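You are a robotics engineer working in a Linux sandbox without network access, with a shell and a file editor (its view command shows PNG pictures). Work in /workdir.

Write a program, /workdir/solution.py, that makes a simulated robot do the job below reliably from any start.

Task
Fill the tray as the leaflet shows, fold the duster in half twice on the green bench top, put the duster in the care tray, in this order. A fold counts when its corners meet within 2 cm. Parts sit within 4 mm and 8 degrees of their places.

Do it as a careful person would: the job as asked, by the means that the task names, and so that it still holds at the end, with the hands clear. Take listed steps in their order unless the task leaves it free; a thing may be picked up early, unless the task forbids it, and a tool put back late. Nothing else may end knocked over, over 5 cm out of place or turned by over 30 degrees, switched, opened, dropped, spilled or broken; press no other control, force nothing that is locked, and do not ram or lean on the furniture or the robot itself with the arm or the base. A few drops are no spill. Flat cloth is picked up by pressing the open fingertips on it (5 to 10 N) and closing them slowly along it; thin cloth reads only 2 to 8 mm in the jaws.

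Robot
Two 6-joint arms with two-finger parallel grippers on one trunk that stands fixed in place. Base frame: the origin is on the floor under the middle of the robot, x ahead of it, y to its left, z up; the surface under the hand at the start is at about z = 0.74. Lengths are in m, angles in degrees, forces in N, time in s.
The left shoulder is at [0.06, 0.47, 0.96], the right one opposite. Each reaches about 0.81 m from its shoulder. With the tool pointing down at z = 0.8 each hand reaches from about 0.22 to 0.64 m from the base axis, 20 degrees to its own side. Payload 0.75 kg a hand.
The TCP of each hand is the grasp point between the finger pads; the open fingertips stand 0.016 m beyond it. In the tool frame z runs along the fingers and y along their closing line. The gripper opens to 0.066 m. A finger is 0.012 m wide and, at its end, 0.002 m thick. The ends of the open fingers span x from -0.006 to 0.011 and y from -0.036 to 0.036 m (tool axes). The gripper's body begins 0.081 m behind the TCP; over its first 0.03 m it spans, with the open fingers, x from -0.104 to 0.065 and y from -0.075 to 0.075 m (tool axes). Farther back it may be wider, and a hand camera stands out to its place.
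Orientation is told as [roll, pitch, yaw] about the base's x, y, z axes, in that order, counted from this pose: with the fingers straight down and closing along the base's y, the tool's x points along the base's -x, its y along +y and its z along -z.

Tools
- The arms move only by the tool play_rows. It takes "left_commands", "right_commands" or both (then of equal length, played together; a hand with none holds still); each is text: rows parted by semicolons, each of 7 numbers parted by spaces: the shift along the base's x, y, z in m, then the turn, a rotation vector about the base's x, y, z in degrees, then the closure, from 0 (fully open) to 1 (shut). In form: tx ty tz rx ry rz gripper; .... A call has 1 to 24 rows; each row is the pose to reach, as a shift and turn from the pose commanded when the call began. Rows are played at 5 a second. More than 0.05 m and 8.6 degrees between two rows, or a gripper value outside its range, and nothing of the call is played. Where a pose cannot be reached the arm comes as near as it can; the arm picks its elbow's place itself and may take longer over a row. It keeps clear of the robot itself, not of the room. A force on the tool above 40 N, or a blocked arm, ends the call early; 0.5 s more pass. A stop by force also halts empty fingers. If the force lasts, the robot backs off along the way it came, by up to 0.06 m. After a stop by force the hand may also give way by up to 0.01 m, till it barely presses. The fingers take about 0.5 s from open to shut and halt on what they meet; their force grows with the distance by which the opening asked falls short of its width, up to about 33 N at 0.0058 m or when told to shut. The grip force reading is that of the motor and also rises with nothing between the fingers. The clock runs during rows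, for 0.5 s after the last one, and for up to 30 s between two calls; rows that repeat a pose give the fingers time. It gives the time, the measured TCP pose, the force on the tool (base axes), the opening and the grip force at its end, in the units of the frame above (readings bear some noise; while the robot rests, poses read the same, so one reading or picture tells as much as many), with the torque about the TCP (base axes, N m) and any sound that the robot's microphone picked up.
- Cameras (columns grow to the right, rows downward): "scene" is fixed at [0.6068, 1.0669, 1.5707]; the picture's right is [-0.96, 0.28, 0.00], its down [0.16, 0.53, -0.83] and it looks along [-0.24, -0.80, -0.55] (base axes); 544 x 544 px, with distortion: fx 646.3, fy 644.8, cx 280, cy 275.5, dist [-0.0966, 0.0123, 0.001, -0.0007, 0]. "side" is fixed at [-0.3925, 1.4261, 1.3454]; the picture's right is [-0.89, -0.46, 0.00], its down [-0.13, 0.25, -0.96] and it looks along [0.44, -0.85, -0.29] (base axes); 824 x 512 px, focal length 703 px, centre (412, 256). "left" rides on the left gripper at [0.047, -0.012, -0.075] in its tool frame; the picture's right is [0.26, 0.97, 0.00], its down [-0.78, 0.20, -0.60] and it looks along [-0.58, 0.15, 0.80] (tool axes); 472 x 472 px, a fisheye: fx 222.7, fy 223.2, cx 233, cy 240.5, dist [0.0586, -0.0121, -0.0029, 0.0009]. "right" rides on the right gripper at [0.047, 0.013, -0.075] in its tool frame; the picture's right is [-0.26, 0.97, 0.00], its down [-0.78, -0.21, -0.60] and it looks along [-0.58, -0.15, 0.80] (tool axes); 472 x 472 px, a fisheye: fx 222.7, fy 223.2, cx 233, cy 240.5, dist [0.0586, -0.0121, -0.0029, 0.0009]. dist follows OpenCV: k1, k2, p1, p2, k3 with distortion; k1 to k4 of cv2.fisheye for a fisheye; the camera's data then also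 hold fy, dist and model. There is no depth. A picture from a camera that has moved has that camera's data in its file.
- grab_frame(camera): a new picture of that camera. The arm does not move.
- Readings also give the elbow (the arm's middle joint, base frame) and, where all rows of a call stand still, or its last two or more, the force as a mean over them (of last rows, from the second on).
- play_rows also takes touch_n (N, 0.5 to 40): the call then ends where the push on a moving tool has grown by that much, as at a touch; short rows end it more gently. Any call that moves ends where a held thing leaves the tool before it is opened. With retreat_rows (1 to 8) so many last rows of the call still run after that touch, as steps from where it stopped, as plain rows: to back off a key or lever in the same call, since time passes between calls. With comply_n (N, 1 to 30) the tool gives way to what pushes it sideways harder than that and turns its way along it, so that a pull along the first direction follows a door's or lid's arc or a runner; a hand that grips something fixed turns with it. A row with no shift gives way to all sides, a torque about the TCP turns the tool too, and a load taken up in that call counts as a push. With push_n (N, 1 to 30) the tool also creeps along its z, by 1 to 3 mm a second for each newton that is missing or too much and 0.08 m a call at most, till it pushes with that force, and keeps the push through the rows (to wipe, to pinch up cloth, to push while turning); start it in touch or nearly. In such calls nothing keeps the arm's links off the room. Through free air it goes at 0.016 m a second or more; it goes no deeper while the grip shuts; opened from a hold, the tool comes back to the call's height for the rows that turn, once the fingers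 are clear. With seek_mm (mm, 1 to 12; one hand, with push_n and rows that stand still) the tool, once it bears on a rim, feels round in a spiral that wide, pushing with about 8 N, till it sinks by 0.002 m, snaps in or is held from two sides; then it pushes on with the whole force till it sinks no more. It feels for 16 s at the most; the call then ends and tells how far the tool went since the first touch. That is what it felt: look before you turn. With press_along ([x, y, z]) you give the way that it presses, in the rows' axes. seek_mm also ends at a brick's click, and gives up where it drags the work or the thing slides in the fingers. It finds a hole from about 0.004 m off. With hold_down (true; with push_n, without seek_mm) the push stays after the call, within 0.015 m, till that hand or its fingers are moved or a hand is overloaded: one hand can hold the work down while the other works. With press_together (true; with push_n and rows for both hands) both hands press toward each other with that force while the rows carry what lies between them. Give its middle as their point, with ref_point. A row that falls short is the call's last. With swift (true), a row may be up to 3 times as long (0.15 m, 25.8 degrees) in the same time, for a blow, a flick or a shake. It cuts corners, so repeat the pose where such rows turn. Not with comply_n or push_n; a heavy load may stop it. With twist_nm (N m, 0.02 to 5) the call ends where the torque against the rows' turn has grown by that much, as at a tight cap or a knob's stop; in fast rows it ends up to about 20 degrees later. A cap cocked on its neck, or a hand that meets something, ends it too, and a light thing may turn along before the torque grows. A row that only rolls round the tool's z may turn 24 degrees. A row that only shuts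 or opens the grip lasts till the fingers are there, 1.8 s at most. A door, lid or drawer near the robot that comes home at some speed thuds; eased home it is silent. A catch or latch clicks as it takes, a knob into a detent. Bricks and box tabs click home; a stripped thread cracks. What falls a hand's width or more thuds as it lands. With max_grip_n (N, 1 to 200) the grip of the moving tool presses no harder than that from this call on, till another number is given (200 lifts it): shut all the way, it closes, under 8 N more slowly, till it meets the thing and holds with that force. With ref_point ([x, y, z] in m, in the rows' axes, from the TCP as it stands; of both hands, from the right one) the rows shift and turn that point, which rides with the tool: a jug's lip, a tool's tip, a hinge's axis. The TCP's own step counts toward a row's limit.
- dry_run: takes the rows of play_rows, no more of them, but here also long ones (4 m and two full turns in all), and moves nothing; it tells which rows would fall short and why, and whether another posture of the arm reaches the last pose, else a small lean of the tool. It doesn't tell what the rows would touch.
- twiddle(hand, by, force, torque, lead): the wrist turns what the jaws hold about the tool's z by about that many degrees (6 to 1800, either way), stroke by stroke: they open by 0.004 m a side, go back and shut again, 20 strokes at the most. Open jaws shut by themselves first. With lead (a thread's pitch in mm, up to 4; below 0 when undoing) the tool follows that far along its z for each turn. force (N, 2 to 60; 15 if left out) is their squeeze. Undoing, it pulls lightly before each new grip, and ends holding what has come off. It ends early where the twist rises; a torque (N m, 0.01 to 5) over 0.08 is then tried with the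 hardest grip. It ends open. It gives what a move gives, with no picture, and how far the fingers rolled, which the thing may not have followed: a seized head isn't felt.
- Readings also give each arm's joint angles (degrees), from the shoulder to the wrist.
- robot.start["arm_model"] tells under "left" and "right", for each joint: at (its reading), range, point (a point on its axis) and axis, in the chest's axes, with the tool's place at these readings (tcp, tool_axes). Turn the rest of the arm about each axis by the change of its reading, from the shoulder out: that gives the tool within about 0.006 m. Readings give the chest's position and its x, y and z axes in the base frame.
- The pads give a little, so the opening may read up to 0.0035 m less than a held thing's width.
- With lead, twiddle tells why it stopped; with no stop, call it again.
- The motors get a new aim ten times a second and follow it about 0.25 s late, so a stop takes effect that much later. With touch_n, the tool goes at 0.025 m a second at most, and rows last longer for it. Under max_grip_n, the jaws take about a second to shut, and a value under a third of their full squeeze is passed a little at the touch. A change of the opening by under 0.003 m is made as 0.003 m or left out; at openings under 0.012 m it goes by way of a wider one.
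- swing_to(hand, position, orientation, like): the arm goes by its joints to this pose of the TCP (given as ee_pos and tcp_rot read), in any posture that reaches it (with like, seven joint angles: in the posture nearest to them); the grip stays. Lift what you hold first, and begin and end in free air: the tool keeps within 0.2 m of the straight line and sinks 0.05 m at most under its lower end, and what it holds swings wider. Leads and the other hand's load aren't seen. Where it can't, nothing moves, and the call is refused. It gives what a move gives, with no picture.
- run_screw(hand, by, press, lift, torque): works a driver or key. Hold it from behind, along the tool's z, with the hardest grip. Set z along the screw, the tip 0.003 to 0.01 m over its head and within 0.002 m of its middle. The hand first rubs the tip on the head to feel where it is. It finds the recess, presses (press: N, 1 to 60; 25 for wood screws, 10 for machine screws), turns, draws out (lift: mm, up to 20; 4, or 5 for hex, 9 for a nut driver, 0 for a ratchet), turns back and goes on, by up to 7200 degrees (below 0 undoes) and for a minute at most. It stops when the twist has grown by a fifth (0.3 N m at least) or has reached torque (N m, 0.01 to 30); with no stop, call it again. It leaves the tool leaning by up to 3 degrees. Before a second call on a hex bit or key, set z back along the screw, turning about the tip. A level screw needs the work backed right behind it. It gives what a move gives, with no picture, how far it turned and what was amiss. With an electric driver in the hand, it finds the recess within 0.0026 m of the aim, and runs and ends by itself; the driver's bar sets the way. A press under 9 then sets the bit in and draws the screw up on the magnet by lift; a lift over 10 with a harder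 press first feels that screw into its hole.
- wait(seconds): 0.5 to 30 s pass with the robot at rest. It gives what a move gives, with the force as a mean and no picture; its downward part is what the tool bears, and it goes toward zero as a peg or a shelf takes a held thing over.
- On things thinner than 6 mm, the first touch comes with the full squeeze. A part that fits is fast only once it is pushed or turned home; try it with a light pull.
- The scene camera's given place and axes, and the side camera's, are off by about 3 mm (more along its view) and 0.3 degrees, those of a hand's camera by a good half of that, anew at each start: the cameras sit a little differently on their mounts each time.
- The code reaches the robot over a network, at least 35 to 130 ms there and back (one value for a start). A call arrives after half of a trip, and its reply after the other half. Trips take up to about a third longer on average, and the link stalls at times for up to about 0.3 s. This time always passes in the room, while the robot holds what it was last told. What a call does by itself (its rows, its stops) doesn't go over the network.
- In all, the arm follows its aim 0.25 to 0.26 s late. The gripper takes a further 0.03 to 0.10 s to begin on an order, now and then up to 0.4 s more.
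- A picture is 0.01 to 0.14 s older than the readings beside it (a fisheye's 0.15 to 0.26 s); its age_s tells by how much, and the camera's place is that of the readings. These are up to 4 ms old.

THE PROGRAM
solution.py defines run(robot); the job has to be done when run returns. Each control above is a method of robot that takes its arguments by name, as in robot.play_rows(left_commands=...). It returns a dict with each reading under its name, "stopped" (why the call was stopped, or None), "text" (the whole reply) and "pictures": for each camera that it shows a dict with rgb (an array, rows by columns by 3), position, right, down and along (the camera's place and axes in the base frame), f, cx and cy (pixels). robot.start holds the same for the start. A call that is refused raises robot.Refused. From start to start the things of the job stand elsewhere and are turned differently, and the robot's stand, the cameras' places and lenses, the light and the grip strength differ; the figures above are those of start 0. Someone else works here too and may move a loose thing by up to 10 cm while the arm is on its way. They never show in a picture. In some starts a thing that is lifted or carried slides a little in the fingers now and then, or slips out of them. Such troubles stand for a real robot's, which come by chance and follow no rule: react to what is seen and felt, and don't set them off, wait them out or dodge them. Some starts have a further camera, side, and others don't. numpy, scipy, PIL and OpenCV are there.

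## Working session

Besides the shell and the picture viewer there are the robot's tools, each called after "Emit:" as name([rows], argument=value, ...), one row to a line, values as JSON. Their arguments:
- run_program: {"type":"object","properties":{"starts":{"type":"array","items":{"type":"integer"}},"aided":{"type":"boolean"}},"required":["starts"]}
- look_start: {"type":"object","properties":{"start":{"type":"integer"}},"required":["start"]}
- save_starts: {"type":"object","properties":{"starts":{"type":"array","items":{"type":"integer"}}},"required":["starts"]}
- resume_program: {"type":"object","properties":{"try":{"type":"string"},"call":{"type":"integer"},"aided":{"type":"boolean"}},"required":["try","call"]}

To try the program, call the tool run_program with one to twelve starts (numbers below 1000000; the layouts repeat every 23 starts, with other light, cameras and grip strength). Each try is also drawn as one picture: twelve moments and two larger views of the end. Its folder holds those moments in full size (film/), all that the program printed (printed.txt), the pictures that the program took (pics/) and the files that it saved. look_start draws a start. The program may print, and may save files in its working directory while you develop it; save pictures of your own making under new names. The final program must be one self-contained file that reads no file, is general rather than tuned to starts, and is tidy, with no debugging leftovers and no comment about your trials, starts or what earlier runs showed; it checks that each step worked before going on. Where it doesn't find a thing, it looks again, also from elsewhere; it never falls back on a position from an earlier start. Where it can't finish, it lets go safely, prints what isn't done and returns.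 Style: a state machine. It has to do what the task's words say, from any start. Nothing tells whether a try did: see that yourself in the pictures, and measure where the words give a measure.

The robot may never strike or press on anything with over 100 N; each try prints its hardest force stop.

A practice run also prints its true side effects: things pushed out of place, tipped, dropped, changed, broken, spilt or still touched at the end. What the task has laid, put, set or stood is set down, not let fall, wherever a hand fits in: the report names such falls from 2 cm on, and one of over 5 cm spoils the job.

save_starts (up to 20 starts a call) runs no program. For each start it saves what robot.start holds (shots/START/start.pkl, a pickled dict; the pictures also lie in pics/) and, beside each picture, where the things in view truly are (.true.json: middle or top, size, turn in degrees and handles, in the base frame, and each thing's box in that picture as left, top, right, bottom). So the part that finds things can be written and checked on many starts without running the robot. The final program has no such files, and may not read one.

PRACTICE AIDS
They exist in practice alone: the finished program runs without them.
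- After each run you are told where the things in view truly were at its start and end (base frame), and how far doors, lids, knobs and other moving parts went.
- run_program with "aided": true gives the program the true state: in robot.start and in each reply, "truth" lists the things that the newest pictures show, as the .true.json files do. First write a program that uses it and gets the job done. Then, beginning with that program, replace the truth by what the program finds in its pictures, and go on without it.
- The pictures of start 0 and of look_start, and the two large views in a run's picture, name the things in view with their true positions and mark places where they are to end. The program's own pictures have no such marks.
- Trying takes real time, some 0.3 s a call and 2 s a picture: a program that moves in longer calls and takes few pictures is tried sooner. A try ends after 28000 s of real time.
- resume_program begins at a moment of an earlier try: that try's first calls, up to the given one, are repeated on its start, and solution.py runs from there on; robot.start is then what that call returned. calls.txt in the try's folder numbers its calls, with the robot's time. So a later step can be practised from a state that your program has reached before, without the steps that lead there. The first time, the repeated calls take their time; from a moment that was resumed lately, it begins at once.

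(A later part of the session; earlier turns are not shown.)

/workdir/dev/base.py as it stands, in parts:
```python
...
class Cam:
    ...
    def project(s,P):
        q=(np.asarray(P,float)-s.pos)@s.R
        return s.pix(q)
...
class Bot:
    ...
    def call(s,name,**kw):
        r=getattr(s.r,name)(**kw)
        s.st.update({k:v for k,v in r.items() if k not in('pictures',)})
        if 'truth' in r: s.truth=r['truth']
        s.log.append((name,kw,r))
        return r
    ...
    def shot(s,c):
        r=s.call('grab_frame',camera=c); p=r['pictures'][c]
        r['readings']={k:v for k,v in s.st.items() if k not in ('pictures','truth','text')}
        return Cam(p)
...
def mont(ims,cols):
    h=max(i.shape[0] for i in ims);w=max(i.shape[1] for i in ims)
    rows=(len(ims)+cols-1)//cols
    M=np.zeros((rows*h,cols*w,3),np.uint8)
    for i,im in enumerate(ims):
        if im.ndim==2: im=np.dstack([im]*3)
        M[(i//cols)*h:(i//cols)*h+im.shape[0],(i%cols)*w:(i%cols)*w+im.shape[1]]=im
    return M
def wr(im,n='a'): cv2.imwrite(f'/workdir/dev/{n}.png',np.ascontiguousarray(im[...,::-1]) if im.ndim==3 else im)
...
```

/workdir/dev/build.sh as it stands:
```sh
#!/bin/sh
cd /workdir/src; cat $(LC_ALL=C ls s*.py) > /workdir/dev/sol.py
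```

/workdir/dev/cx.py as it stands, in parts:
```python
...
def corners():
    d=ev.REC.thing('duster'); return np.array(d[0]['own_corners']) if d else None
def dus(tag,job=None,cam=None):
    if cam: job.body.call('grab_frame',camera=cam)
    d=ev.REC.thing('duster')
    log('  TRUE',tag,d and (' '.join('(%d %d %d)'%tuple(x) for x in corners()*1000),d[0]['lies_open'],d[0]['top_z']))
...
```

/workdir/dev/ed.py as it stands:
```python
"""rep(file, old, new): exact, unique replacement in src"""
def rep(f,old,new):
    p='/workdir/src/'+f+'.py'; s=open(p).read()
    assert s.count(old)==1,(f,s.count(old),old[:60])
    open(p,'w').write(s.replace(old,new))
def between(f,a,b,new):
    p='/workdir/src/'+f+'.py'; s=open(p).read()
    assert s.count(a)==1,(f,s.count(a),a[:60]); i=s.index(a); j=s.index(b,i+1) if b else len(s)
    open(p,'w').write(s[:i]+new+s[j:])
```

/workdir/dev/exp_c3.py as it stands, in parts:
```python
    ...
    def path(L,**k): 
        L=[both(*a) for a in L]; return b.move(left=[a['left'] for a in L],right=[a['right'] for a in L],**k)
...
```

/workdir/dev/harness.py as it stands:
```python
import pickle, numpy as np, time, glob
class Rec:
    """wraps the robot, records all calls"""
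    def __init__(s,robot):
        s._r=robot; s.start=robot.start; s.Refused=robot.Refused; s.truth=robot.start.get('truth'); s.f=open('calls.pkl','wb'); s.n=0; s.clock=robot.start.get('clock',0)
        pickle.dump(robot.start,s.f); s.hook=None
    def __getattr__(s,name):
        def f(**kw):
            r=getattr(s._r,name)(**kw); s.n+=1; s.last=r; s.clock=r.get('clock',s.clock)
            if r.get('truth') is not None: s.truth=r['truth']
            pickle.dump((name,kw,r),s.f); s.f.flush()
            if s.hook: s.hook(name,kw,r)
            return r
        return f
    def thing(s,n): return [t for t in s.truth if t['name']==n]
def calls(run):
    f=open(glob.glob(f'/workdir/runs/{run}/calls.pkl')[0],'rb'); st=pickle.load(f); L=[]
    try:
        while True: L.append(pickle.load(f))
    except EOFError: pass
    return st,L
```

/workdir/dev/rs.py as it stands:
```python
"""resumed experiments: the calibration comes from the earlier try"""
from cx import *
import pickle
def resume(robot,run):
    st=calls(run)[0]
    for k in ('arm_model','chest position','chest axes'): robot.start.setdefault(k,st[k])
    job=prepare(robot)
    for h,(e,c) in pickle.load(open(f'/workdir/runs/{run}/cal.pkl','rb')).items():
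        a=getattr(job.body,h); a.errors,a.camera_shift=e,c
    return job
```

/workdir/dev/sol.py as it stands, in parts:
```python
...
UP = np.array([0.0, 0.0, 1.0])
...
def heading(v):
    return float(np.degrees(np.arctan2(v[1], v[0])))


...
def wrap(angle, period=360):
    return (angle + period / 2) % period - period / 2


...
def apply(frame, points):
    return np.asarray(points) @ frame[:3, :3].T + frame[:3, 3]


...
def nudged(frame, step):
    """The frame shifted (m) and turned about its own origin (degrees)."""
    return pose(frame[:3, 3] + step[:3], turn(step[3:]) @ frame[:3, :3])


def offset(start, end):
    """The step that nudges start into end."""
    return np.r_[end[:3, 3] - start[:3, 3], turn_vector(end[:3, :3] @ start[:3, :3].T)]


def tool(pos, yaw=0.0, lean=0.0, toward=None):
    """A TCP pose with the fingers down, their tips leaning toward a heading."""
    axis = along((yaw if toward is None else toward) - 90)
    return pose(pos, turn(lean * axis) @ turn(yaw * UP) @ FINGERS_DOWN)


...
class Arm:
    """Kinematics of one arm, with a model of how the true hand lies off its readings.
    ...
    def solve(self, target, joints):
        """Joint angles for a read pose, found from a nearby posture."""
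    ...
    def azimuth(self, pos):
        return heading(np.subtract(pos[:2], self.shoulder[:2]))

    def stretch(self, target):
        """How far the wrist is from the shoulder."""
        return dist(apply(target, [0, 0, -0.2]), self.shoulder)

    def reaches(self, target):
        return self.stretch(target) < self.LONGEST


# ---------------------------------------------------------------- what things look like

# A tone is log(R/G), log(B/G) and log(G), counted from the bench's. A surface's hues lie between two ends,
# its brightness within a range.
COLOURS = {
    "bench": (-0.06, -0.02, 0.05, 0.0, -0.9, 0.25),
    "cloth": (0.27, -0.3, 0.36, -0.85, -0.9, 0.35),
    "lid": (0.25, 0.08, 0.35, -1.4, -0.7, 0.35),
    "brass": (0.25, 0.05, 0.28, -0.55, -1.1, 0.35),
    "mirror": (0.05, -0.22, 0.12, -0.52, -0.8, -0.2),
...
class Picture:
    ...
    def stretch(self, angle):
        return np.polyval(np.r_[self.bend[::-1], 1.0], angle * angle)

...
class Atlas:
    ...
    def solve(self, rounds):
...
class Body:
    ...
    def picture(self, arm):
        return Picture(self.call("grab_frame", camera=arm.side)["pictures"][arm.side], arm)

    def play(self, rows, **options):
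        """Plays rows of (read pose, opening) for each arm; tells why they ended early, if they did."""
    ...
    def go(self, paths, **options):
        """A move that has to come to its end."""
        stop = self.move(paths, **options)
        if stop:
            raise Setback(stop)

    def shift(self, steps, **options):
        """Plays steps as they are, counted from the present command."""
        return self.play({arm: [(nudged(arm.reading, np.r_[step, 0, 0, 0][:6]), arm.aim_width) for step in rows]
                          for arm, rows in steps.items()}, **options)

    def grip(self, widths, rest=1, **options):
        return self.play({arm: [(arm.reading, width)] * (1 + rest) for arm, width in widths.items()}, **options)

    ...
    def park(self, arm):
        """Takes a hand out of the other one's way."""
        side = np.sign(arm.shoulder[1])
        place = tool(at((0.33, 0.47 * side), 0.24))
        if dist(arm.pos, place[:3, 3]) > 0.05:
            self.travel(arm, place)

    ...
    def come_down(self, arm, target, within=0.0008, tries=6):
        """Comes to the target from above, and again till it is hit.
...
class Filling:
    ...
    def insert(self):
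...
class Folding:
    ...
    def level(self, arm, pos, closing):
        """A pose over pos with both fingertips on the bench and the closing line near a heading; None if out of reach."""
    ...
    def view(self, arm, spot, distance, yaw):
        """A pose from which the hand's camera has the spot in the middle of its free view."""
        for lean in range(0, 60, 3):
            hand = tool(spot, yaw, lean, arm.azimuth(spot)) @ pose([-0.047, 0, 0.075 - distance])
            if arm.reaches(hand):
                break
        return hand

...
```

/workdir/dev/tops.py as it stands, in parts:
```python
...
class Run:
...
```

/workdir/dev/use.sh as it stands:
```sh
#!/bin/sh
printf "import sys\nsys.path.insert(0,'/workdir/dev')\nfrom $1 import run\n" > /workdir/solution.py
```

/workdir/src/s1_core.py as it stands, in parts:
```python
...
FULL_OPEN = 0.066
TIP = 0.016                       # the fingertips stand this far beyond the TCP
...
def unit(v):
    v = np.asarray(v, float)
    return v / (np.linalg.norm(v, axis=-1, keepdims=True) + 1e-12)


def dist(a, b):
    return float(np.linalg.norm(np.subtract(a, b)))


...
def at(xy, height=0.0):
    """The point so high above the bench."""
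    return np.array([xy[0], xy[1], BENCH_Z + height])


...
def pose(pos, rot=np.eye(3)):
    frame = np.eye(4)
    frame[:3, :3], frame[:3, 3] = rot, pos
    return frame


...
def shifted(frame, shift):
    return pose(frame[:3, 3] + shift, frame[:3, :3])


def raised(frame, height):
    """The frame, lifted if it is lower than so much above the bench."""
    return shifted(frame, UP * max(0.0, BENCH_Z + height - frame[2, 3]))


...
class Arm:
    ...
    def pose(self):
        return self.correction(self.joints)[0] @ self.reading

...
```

```bash
cd /workdir; python3 - <<'EOF'
import sys; sys.path.insert(0,'dev')
from ed import *
rep('s1_core','''    def reaches(self, target):
        return self.stretch(target) < self.LONGEST
''','''    def reaches(self, target):
        return self.stretch(target) < self.LONGEST

    def bends_to(self, target):
        """Whether the arm reaches the target with room left in its wrist."""
        if not self.reaches(target):
            return False
        wrist = apply(target, [0, 0, -0.2])
        guess = self.solve(tool(wrist - 0.2 * UP, self.azimuth(wrist)), self.zero)
        guess[5] -= wrap(heading(target[:3, 1]) - 90 - self.azimuth(wrist)) * self.axis[5] @ -self.home[:3, 2] * -1
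        joints = self.solve(target, guess)
        return bool(((joints > self.range[:, 0] + 8) & (joints < self.range[:, 1] - 8)).all())
''')
EOF
dev/build.sh; cd dev; python3 - <<'EOF'
from data import *
import time
st=calls('014_start5')[0]
np.set_printoptions(precision=1,suppress=True,linewidth=200)
for h in ('left','right'):
    a=Arm(h,st); print(a.range.tolist(), a.zero, a.axis[5]@a.home[:3,2]); s=np.sign(a.shoulder[1])
    for p,yaw,lean in (((0.26,0.12,1.08),-45,0),((0.4,0.12,1.08),-45,0),((0.4,0.12,1.08),-45,20),((0.6,0.125,1.06),-90,45),((0.6,0.125,1.06),-135,45),((0.29,0.12,0.76),-135,35),((0.45,0.12,0.89),-90,15),((0.3,0.13,1.05),0,0)):
        p=np.array(p)*[1,s,1]; T=tool(p,yaw*s,lean,a.azimuth(p)); j=a.zero; t=time.time()
        for k in np.linspace(0,1,8): j=a.solve(nudged(a.home,k*offset(a.home,T)),j)
        print(p,yaw,lean,j,'%.3f'%a.stretch(T),a.bends_to(T),time.time()-t)
EOF
```

```text
[[-175.0, 175.0], [-104.0, 70.0], [2.0, 178.0], [-175.0, 175.0], [-105.0, 126.0], [-175.0, 175.0]] [22.3  4.9 84.7  0.  91.3 22.2] -0.9999996767173378
[0.3 0.1 1.1] -45 0 [60.2  8.8 75.   0.  96.3 15.2] 0.515 True 0.0064544677734375
[0.4 0.1 1.1] -45 0 [ 45.8  30.   42.6   0.  107.4   0.8] 0.584 False 0.004410505294799805
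[0.4 0.1 1.1] -45 20 [45.8 12.1 72.8  0.  75.2  0.8] 0.520 True 0.0062296390533447266
[0.6 0.1 1.1] -90 45 [ 32.6  29.6  58.6  -0.   46.9 -57.5] 0.555 True 0.006096839904785156
[0.6 0.1 1.1] -135 45 [  32.6   29.6   58.6   -0.1   46.8 -102.5] 0.555 True 0.006274223327636719
[0.3 0.1 0.8] -135 35 [  56.7   26.9  130.5 -179.7   12.4  101.4] 0.306 True 0.008400440216064453
[0.5 0.1 0.9] -90 15 [ 41.9  28.3  83.9  -0.   52.9 -48.1] 0.488 True 0.005724906921386719
[0.3 0.1 1.1] 0 0 [54.8 11.1 77.6  0.  91.3 54.7] 0.507 True 0.0063512325286865234
[[-175.0, 175.0], [-104.0, 70.0], [2.0, 178.0], [-175.0, 175.0], [-105.0, 126.0], [-175.0, 175.0]] [ 63.2  34.1  42.7  -0.  104.2  63. ] 0.9999996533950675
[ 0.3 -0.1  1.1] -45 0 [60.3  8.9 74.9  0.  96.3 15.2] 0.515 True 0.005368471145629883
[ 0.4 -0.1  1.1] -45 0 [ 45.8  30.1  42.4  -0.  107.5   0.8] 0.584 False 0.004227876663208008
[ 0.4 -0.1  1.1] -45 20 [45.8 12.1 72.8  0.  75.2  0.8] 0.520 True 0.005856990814208984
[ 0.6 -0.1  1.1] -90 45 [ 32.6  29.5  58.6  -0.1  46.9 -57.4] 0.555 True 0.006418704986572266
[ 0.6 -0.1  1.1] -135 45 [  32.6   29.5   58.6   -0.1   46.8 -102.4] 0.555 True 0.00725865364074707
[ 0.3 -0.1  0.8] -135 35 [  56.7   26.9  130.5 -179.8   12.3  101.5] 0.306 True 0.00806570053100586
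[ 0.5 -0.1  0.9] -90 15 [ 41.9  28.2  83.9  -0.   52.9 -48.1] 0.488 True 0.006910085678100586
[ 0.3 -0.1  1.1] 0 0 [54.8 11.1 77.5  0.  91.4 54.8] 0.507 True 0.005826473236083984
```

```bash
cd /workdir; python3 - <<'EOF'
import sys; sys.path.insert(0,'dev')
from ed import *
between('s1_core','\n    def bends_to','NOTHING' and None,'')
EOF
tail -5 src/s1_core.py; dev/build.sh; cat >> dev/rs.py <<'EOF'
class X:
    def __init__(s,robot,run):
        s.job=resume(robot,run); s.b=s.job.body; s.f=s.job.folding; s.L,s.R=s.b.left,s.b.right
    def tr(s,t): dus(t,s.job,'scene'); return corners()
    def tip(s,arm): return apply(arm.pose,[0.0035,0,TIP])
    def pinch(s,arm,h,w,push=6):
        b=s.b; h=h@pose([-0.0035,0,0])
        b.go({arm:[raised(arm.pose,0.08),(shifted(h,UP*0.04),w)]},rest=1)
        b.come_down(arm,shifted(h,UP*0.014),within=0.0015,tries=3)
        b.shift({arm:[-UP*d for d in np.arange(0.005,0.04,0.005)]},touch_n=4); t0=s.tip(arm)
        for _ in range(3):
            if not b.play({arm:[(arm.reading,x) for x in np.r_[np.arange(arm.width-0.005,0.002,-0.005),0,0]]},push_n=push,press_along=[0,0,-1]): break
        log('pinch',arm.side,'%.1f'%(arm.width*1e3),'aim',apply(h,[0.0035,0,TIP])*1e3,'touch',t0*1e3,'end',s.tip(arm)*1e3)
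    def hand(s,arm,p,yaw,lean,toward):
        for l in range(int(lean),80,2):
            h=tool(p,yaw,l,toward)@pose([-0.0035,0,-TIP])
            if arm.reaches(h): break
        return h
    def peek(s,arm,p,d=0.25):
        s.b.go({arm:[raised(arm.pose,0.08),(s.f.view(arm,at(p),d,arm.azimuth(p)),FULL_OPEN)]},rest=2); s.b.picture(arm)
def gaps(c): return ' '.join('%d%d:%.0f'%(i,j,dist(c[i],c[j])*1e3) for i in range(4) for j in range(i) if dist(c[i],c[j])<0.1)
EOF
cat > dev/e3.py <<'EOF'
from rs import *
def run(robot):
    x=X(robot,'014_start2'); b,f,L,R=x.b,x.f,x.L,x.R
    c=x.tr('start'); m=c.mean(0); o=c[np.argsort([heading(q-m) for q in c])]   # near-right, far-right, far-left, near-left
    u=unit((o[1]-o[0])*[1,1,0]); v=np.cross(UP,u)
    P={R:at((o[0]+o[1])/2+0.016*v),L:at(o[3]+u*0.144-0.016*v)}
    for a,p in P.items(): x.pinch(a,f.level(a,p,heading(u)),0.04); x.tr('pinched'); b.picture(a)
    span=dist(x.tip(L),x.tip(R))
    def both(C): return {a:[x.hand(a,at((X_,s*span/2),z),-90*s,l,-20*s) for X_,z,l in C] for a,s in ((L,1),(R,-1))}
    b.go({a:[shifted(a.pose,UP*0.14)] for a in P},step=0.02)
    b.go(both([(0.5,0.17,20)]),step=0.02,rest=3); x.tr('hanging')
    b.go(both([(0.49,0.13,25),(0.44,0.08,30),(0.37,0.035,30),(0.30,0.012,30)]),step=0.02,rest=2); x.tr('laid'); log(x.tip(L)*1e3,x.tip(R)*1e3)
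    b.grip({L:0.012,R:0.012},rest=2); b.shift({a:[-a.pose[:3,2]*d for d in (0.01,0.025,0.04,0.07)] for a in P}); c=x.tr('fold1'); log(gaps(c))
    x.peek(L,(0.38,0.08)); b.park(L); x.peek(R,(0.38,-0.08))
    mid=c.mean(0); p=at(mid[:2]-[0.07,0]); x.pinch(R,f.level(R,p,90),0.04); x.tr('pinched'); b.picture(R)
    b.go({R:[shifted(R.pose,UP*0.13),x.hand(R,at((0.37,0.06),0.17),0,20,70)]},step=0.02,rest=3); x.tr('hanging'); b.picture(R)
    b.go({R:[x.hand(R,at((0.37,y),z),0,l,70) for y,z,l in ((0.05,0.13,25),(0,0.08,30),(-0.07,0.035,30),(-0.14,0.014,30))]},step=0.02,rest=2); x.tr('laid')
    b.grip({R:0.014},rest=2); b.shift({R:[-R.pose[:3,2]*d for d in (0.01,0.025,0.04,0.07)]}); c=x.tr('fold2'); log(gaps(c))
    x.peek(R,(0.37,-0.07))
EOF
dev/use.sh e3; cd dev; python3 -c "
from tops import *
Run('014_start2')"
```

```text
        """How far the wrist is from the shoulder."""
        return dist(apply(target, [0, 0, -0.2]), self.shoulder)

    def reaches(self, target):
        return self.stretch(target) < self.LONGEST
```

Emit:
resume_program(try="014_start2", call=128, aided=true)

```text
start 2: the program ran to its end; ended at 362 s after 45 calls; force stops 0; side effects: none; picture: runs/017_start2/film.png
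truly, at the start (base frame, m): wax tin middle [0.373, 0.182, 0.755], turned -125.0 degrees; oil bottle middle [0.438, 0.375, 0.782], turned 150.0 degrees; cork sanding block middle [0.313, 0.087, 0.757], turned -139.0 degrees; filler stick middle [0.493, 0.36, 0.766], turned 43.0 degrees; filler stick middle [0.366, 0.28, 0.766], turned -172.0 degrees; duster middle [0.561, 0.245, 0.756], its own corners [[0.537, 0.364, 0.743], [0.53, 0.267, 0.744], [0.646, 0.152, 0.741], [0.54, 0.263, 0.787]], 20% lying open; green bench top top [0.608, -0.05, 0.74], turned -90.0 degrees; care tray top [0.391, -0.375, 0.744], turned -90.0 degrees
truly, at the end (base frame, m): wax tin middle [0.497, 0.742, 0.755], turned -82.0 degrees; oil bottle middle [0.3, 0.746, 0.782], turned 164.0 degrees; cork sanding block middle [0.435, 0.722, 0.757], turned -80.0 degrees; filler stick middle [0.542, 0.387, 0.748], turned 84.0 degrees; filler stick middle [0.393, 0.261, 0.748], turned -123.0 degrees; duster middle [0.394, -0.065, 0.754], its own corners [[0.339, -0.086, 0.741], [0.391, -0.049, 0.742], [0.33, -0.033, 0.754], [0.449, 0.022, 0.758]], 26% lying open; green bench top top [0.608, -0.05, 0.74], turned -90.0 degrees; care tray top [0.391, -0.375, 0.744], turned -90.0 degrees; care tray middle [0.428, -0.375, 0.755], turned -90.0 degrees; leaflet middle [0.795, -0.157, 0.873], turned -103.0 degrees
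truly, parts that move: sample box lid flap turns from 90 (shut) to 0 (open) degrees: 0 at the start, 0 to 0 on the way, 0 at the end; sample box right lid wing turns from 90 (shut) to 0 (open) degrees: 0 at the start, 0 to 0 on the way, 0 at the end; sample box lid turns from 90 (shut) to 0 (open) degrees: 0 at the start, 0 to 0 on the way, 0 at the end; sample box left lid wing turns from 90 (shut) to 0 (open) degrees: 0 at the start, 0 to 0 on the way, 0 at the end
```

```bash
cd /workdir; cat runs/017_start2/log.txt | grep -v "come_down\|changed by as much" | cut -c1-170; cd dev; cat > all.py <<'EOF'
"""all.py cols run [first last]: all pictures; scene cropped round the duster, hand pictures turned upright"""
import sys
from harness import *
from base import *
cols=int(sys.argv[1]); S=1600//cols; ims=[]
for arg in sys.argv[2:]:
  run,_,idx=arg.partition(':'); st,L=calls(run.replace('s','_start')); want=eval('[*%s]'%idx) if 'range' in idx else eval('[%s]'%idx)
  for i,(n,k,r) in enumerate(L):
    if n=='grab_frame' and (not want or i+1 in want):
        p=r['pictures'][k['camera']]; im=p['rgb']
        if k['camera'] in('scene','side'):
            d=[t for t in r['truth'] if t['name']=='duster']; c=np.array(d[0]['centre']) if d else np.array([0.42,0,0.78]); cam=Cam(p)
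            u=cam.project(c); h=int(0.2*cam.f[0]/np.linalg.norm(c-cam.pos)); im=cv2.getRectSubPix(im,(2*h,2*h),tuple(map(float,u)))
        else: im=np.ascontiguousarray(im[0:340,66:406][::-1,::-1])
        im=cv2.resize(im,(S,S),interpolation=cv2.INTER_CUBIC); cv2.putText(im,f'{run[4:]}:{i+1}',(3,14),0,0.5,(255,0,255),2); ims.append(im)
wr(mont(ims,cols))
EOF
python3 all.py 5 017s2
```

```text
1 280   TRUE start ('(327 180 745) (294 -98 741) (576 -144 741) (585 124 758)', 0.96, 0.758)
6 294 pinch right 1.9 aim [ 437.5759 -105.2087  740.    ] touch [ 436.2043 -106.0949  742.113 ] end [ 439.8865 -104.7627  741.7202]
7 294   TRUE pinched ('(326 178 745) (308 -106 741) (557 -150 741) (584 121 758)', 0.91, 0.758)
13 308 pinch left 0.0 aim [466.5457 141.0258 740.    ] touch [467.4685 139.5238 742.1667] end [471.3999 137.4995 742.084 ]
14 308   TRUE pinched ('(353 185 745) (308 -99 741) (556 -152 741) (587 116 758)', 0.88, 0.761)
18 312   TRUE hanging ('(349 1 745) (547 -131 794) (480 -167 801) (573 26 758)', 0.44, 0.925)
20 317   TRUE laid ('(317 12 745) (421 -142 741) (353 -222 741) (529 -22 758)', 0.51, 0.778)
20 317 [301.3515 123.3204 764.2638] [ 300.5876 -124.9496  763.2609]
23 319   TRUE fold1 ('(317 12 745) (421 -142 741) (354 -224 741) (529 -22 758)', 0.51, 0.775)
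23 319 
33 346 pinch right 2.4 aim [335.25 -94.   740.  ] touch [336.1549 -93.0606 742.2956] end [338.1293 -89.5034 741.9538]
34 346   TRUE pinched ('(313 7 745) (415 -144 741) (330 -204 741) (522 -24 758)', 0.48, 0.772)
37 350   TRUE hanging ('(336 -10 746) (370 14 813) (368 71 786) (444 87 759)', 0.17, 0.918)
40 354   TRUE laid ('(340 -86 742) (390 -52 743) (334 -38 766) (447 22 758)', 0.24, 0.78)
43 359   TRUE fold2 ('(339 -86 741) (391 -49 742) (330 -33 754) (449 22 758)', 0.26, 0.78)
43 359 10:64 20:55 21:64 31:93
```

View /workdir/dev/a.png

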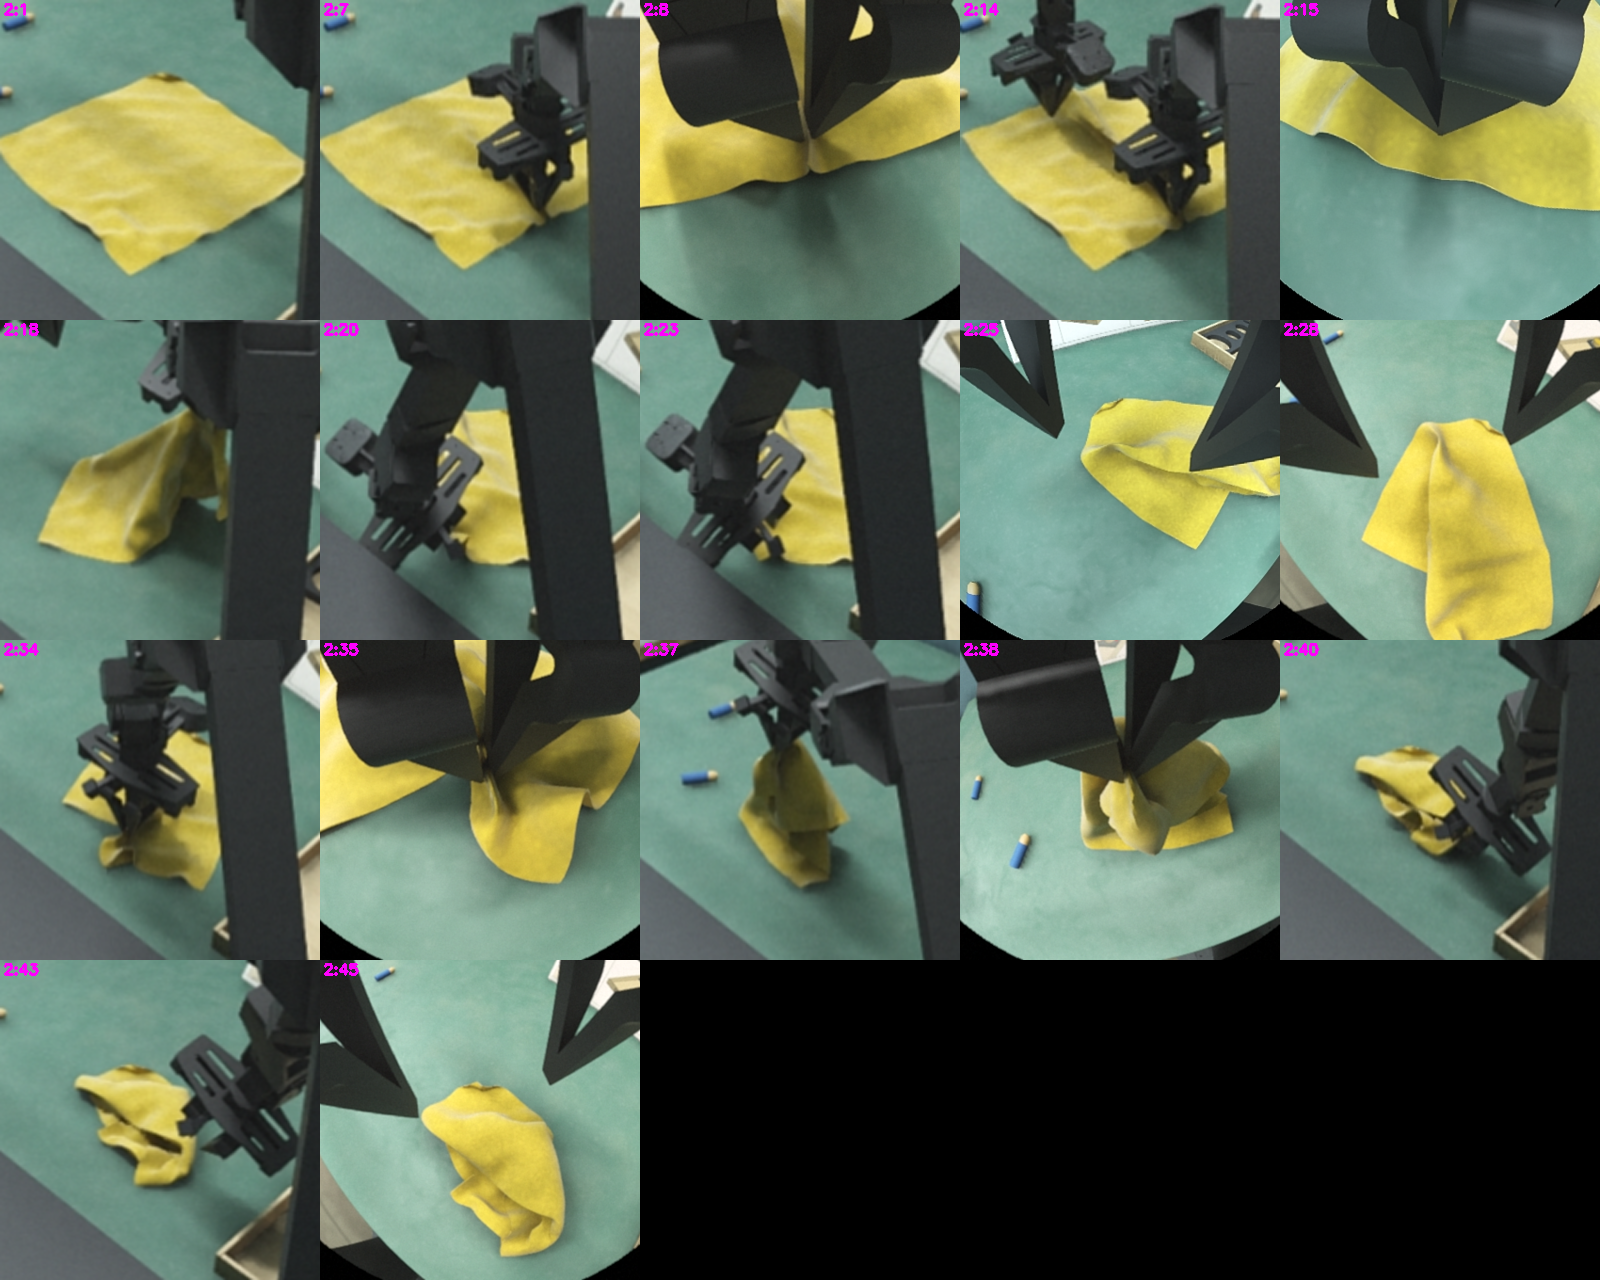

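```bash
cd /workdir/dev; for s in 2 12 16 9; do grep -h "look area\|spread\|SETBACK\|DRAG\|HANG" ../runs/014_start$s/log.txt | awk '{printf "%s ", ($3=="look"? "\n"$1" a"$5 : $3=="spread"? "" : $3=="SETBACK"? "!"$4$5$6$7: $3)}' | tr '\n' '|'; echo; done; python3 tops.py 7 014s2:all 014s12:all 014s16:all
```

```text
|53 a0.19  DRAG |71 a0.42  DRAG |86 a0.55  HANG |105 a0.70  HANG |128 a1.02  |142 a0.24  DRAG !thefingersdidnot |155 a0.26  DRAG !thefingersdidnot |168 a0.27  DRAG |183 a0.38  HANG |203 a0.82  HANG |226 a0.93  HANG |249 a0.92  HANG 
|53 a0.22  DRAG !thefingersdidnot |65 a0.29  DRAG !thefingersdidnot |79 a0.29  DRAG !thefingersdidnot |91 a0.31  DRAG |106 a0.45  HANG !thefingersdidnot |123 a0.49  HANG |146 a1.00  |160 a0.17  DRAG |175 a0.27  DRAG |191 a0.28  DRAG |208 a0.33  HANG |227 a0.71  HANG !righthandoutof !righthandoutof !righthandoutof !righthandoutof !righthandoutof 
|53 a0.22  DRAG |74 a0.51  HANG !thefingersdidnot |94 a0.55  DRAG |109 a0.43  HANG |131 a1.02  |146 a0.19  DRAG |164 a0.44  DRAG |181 a0.30  HANG !stoppedinrow10 |197 a0.31  DRAG |214 a0.34  DRAG |229 a0.31  HANG !righthandoutof !righthandoutof !righthandoutof 
|55 a0.28  DRAG !thefingersdidnot |68 a0.29  DRAG !thefingersdidnot |80 a0.29  DRAG |95 a0.48  DRAG |112 a0.47  DRAG |126 a0.44  DRAG |140 a0.46  DRAG |164 a0.20  DRAG |178 a0.29  DRAG |192 a0.47  DRAG |206 a0.32  HANG |226 a0.58  HANG |245 a0.62  HANG |265 a0.59  DRAG 
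```

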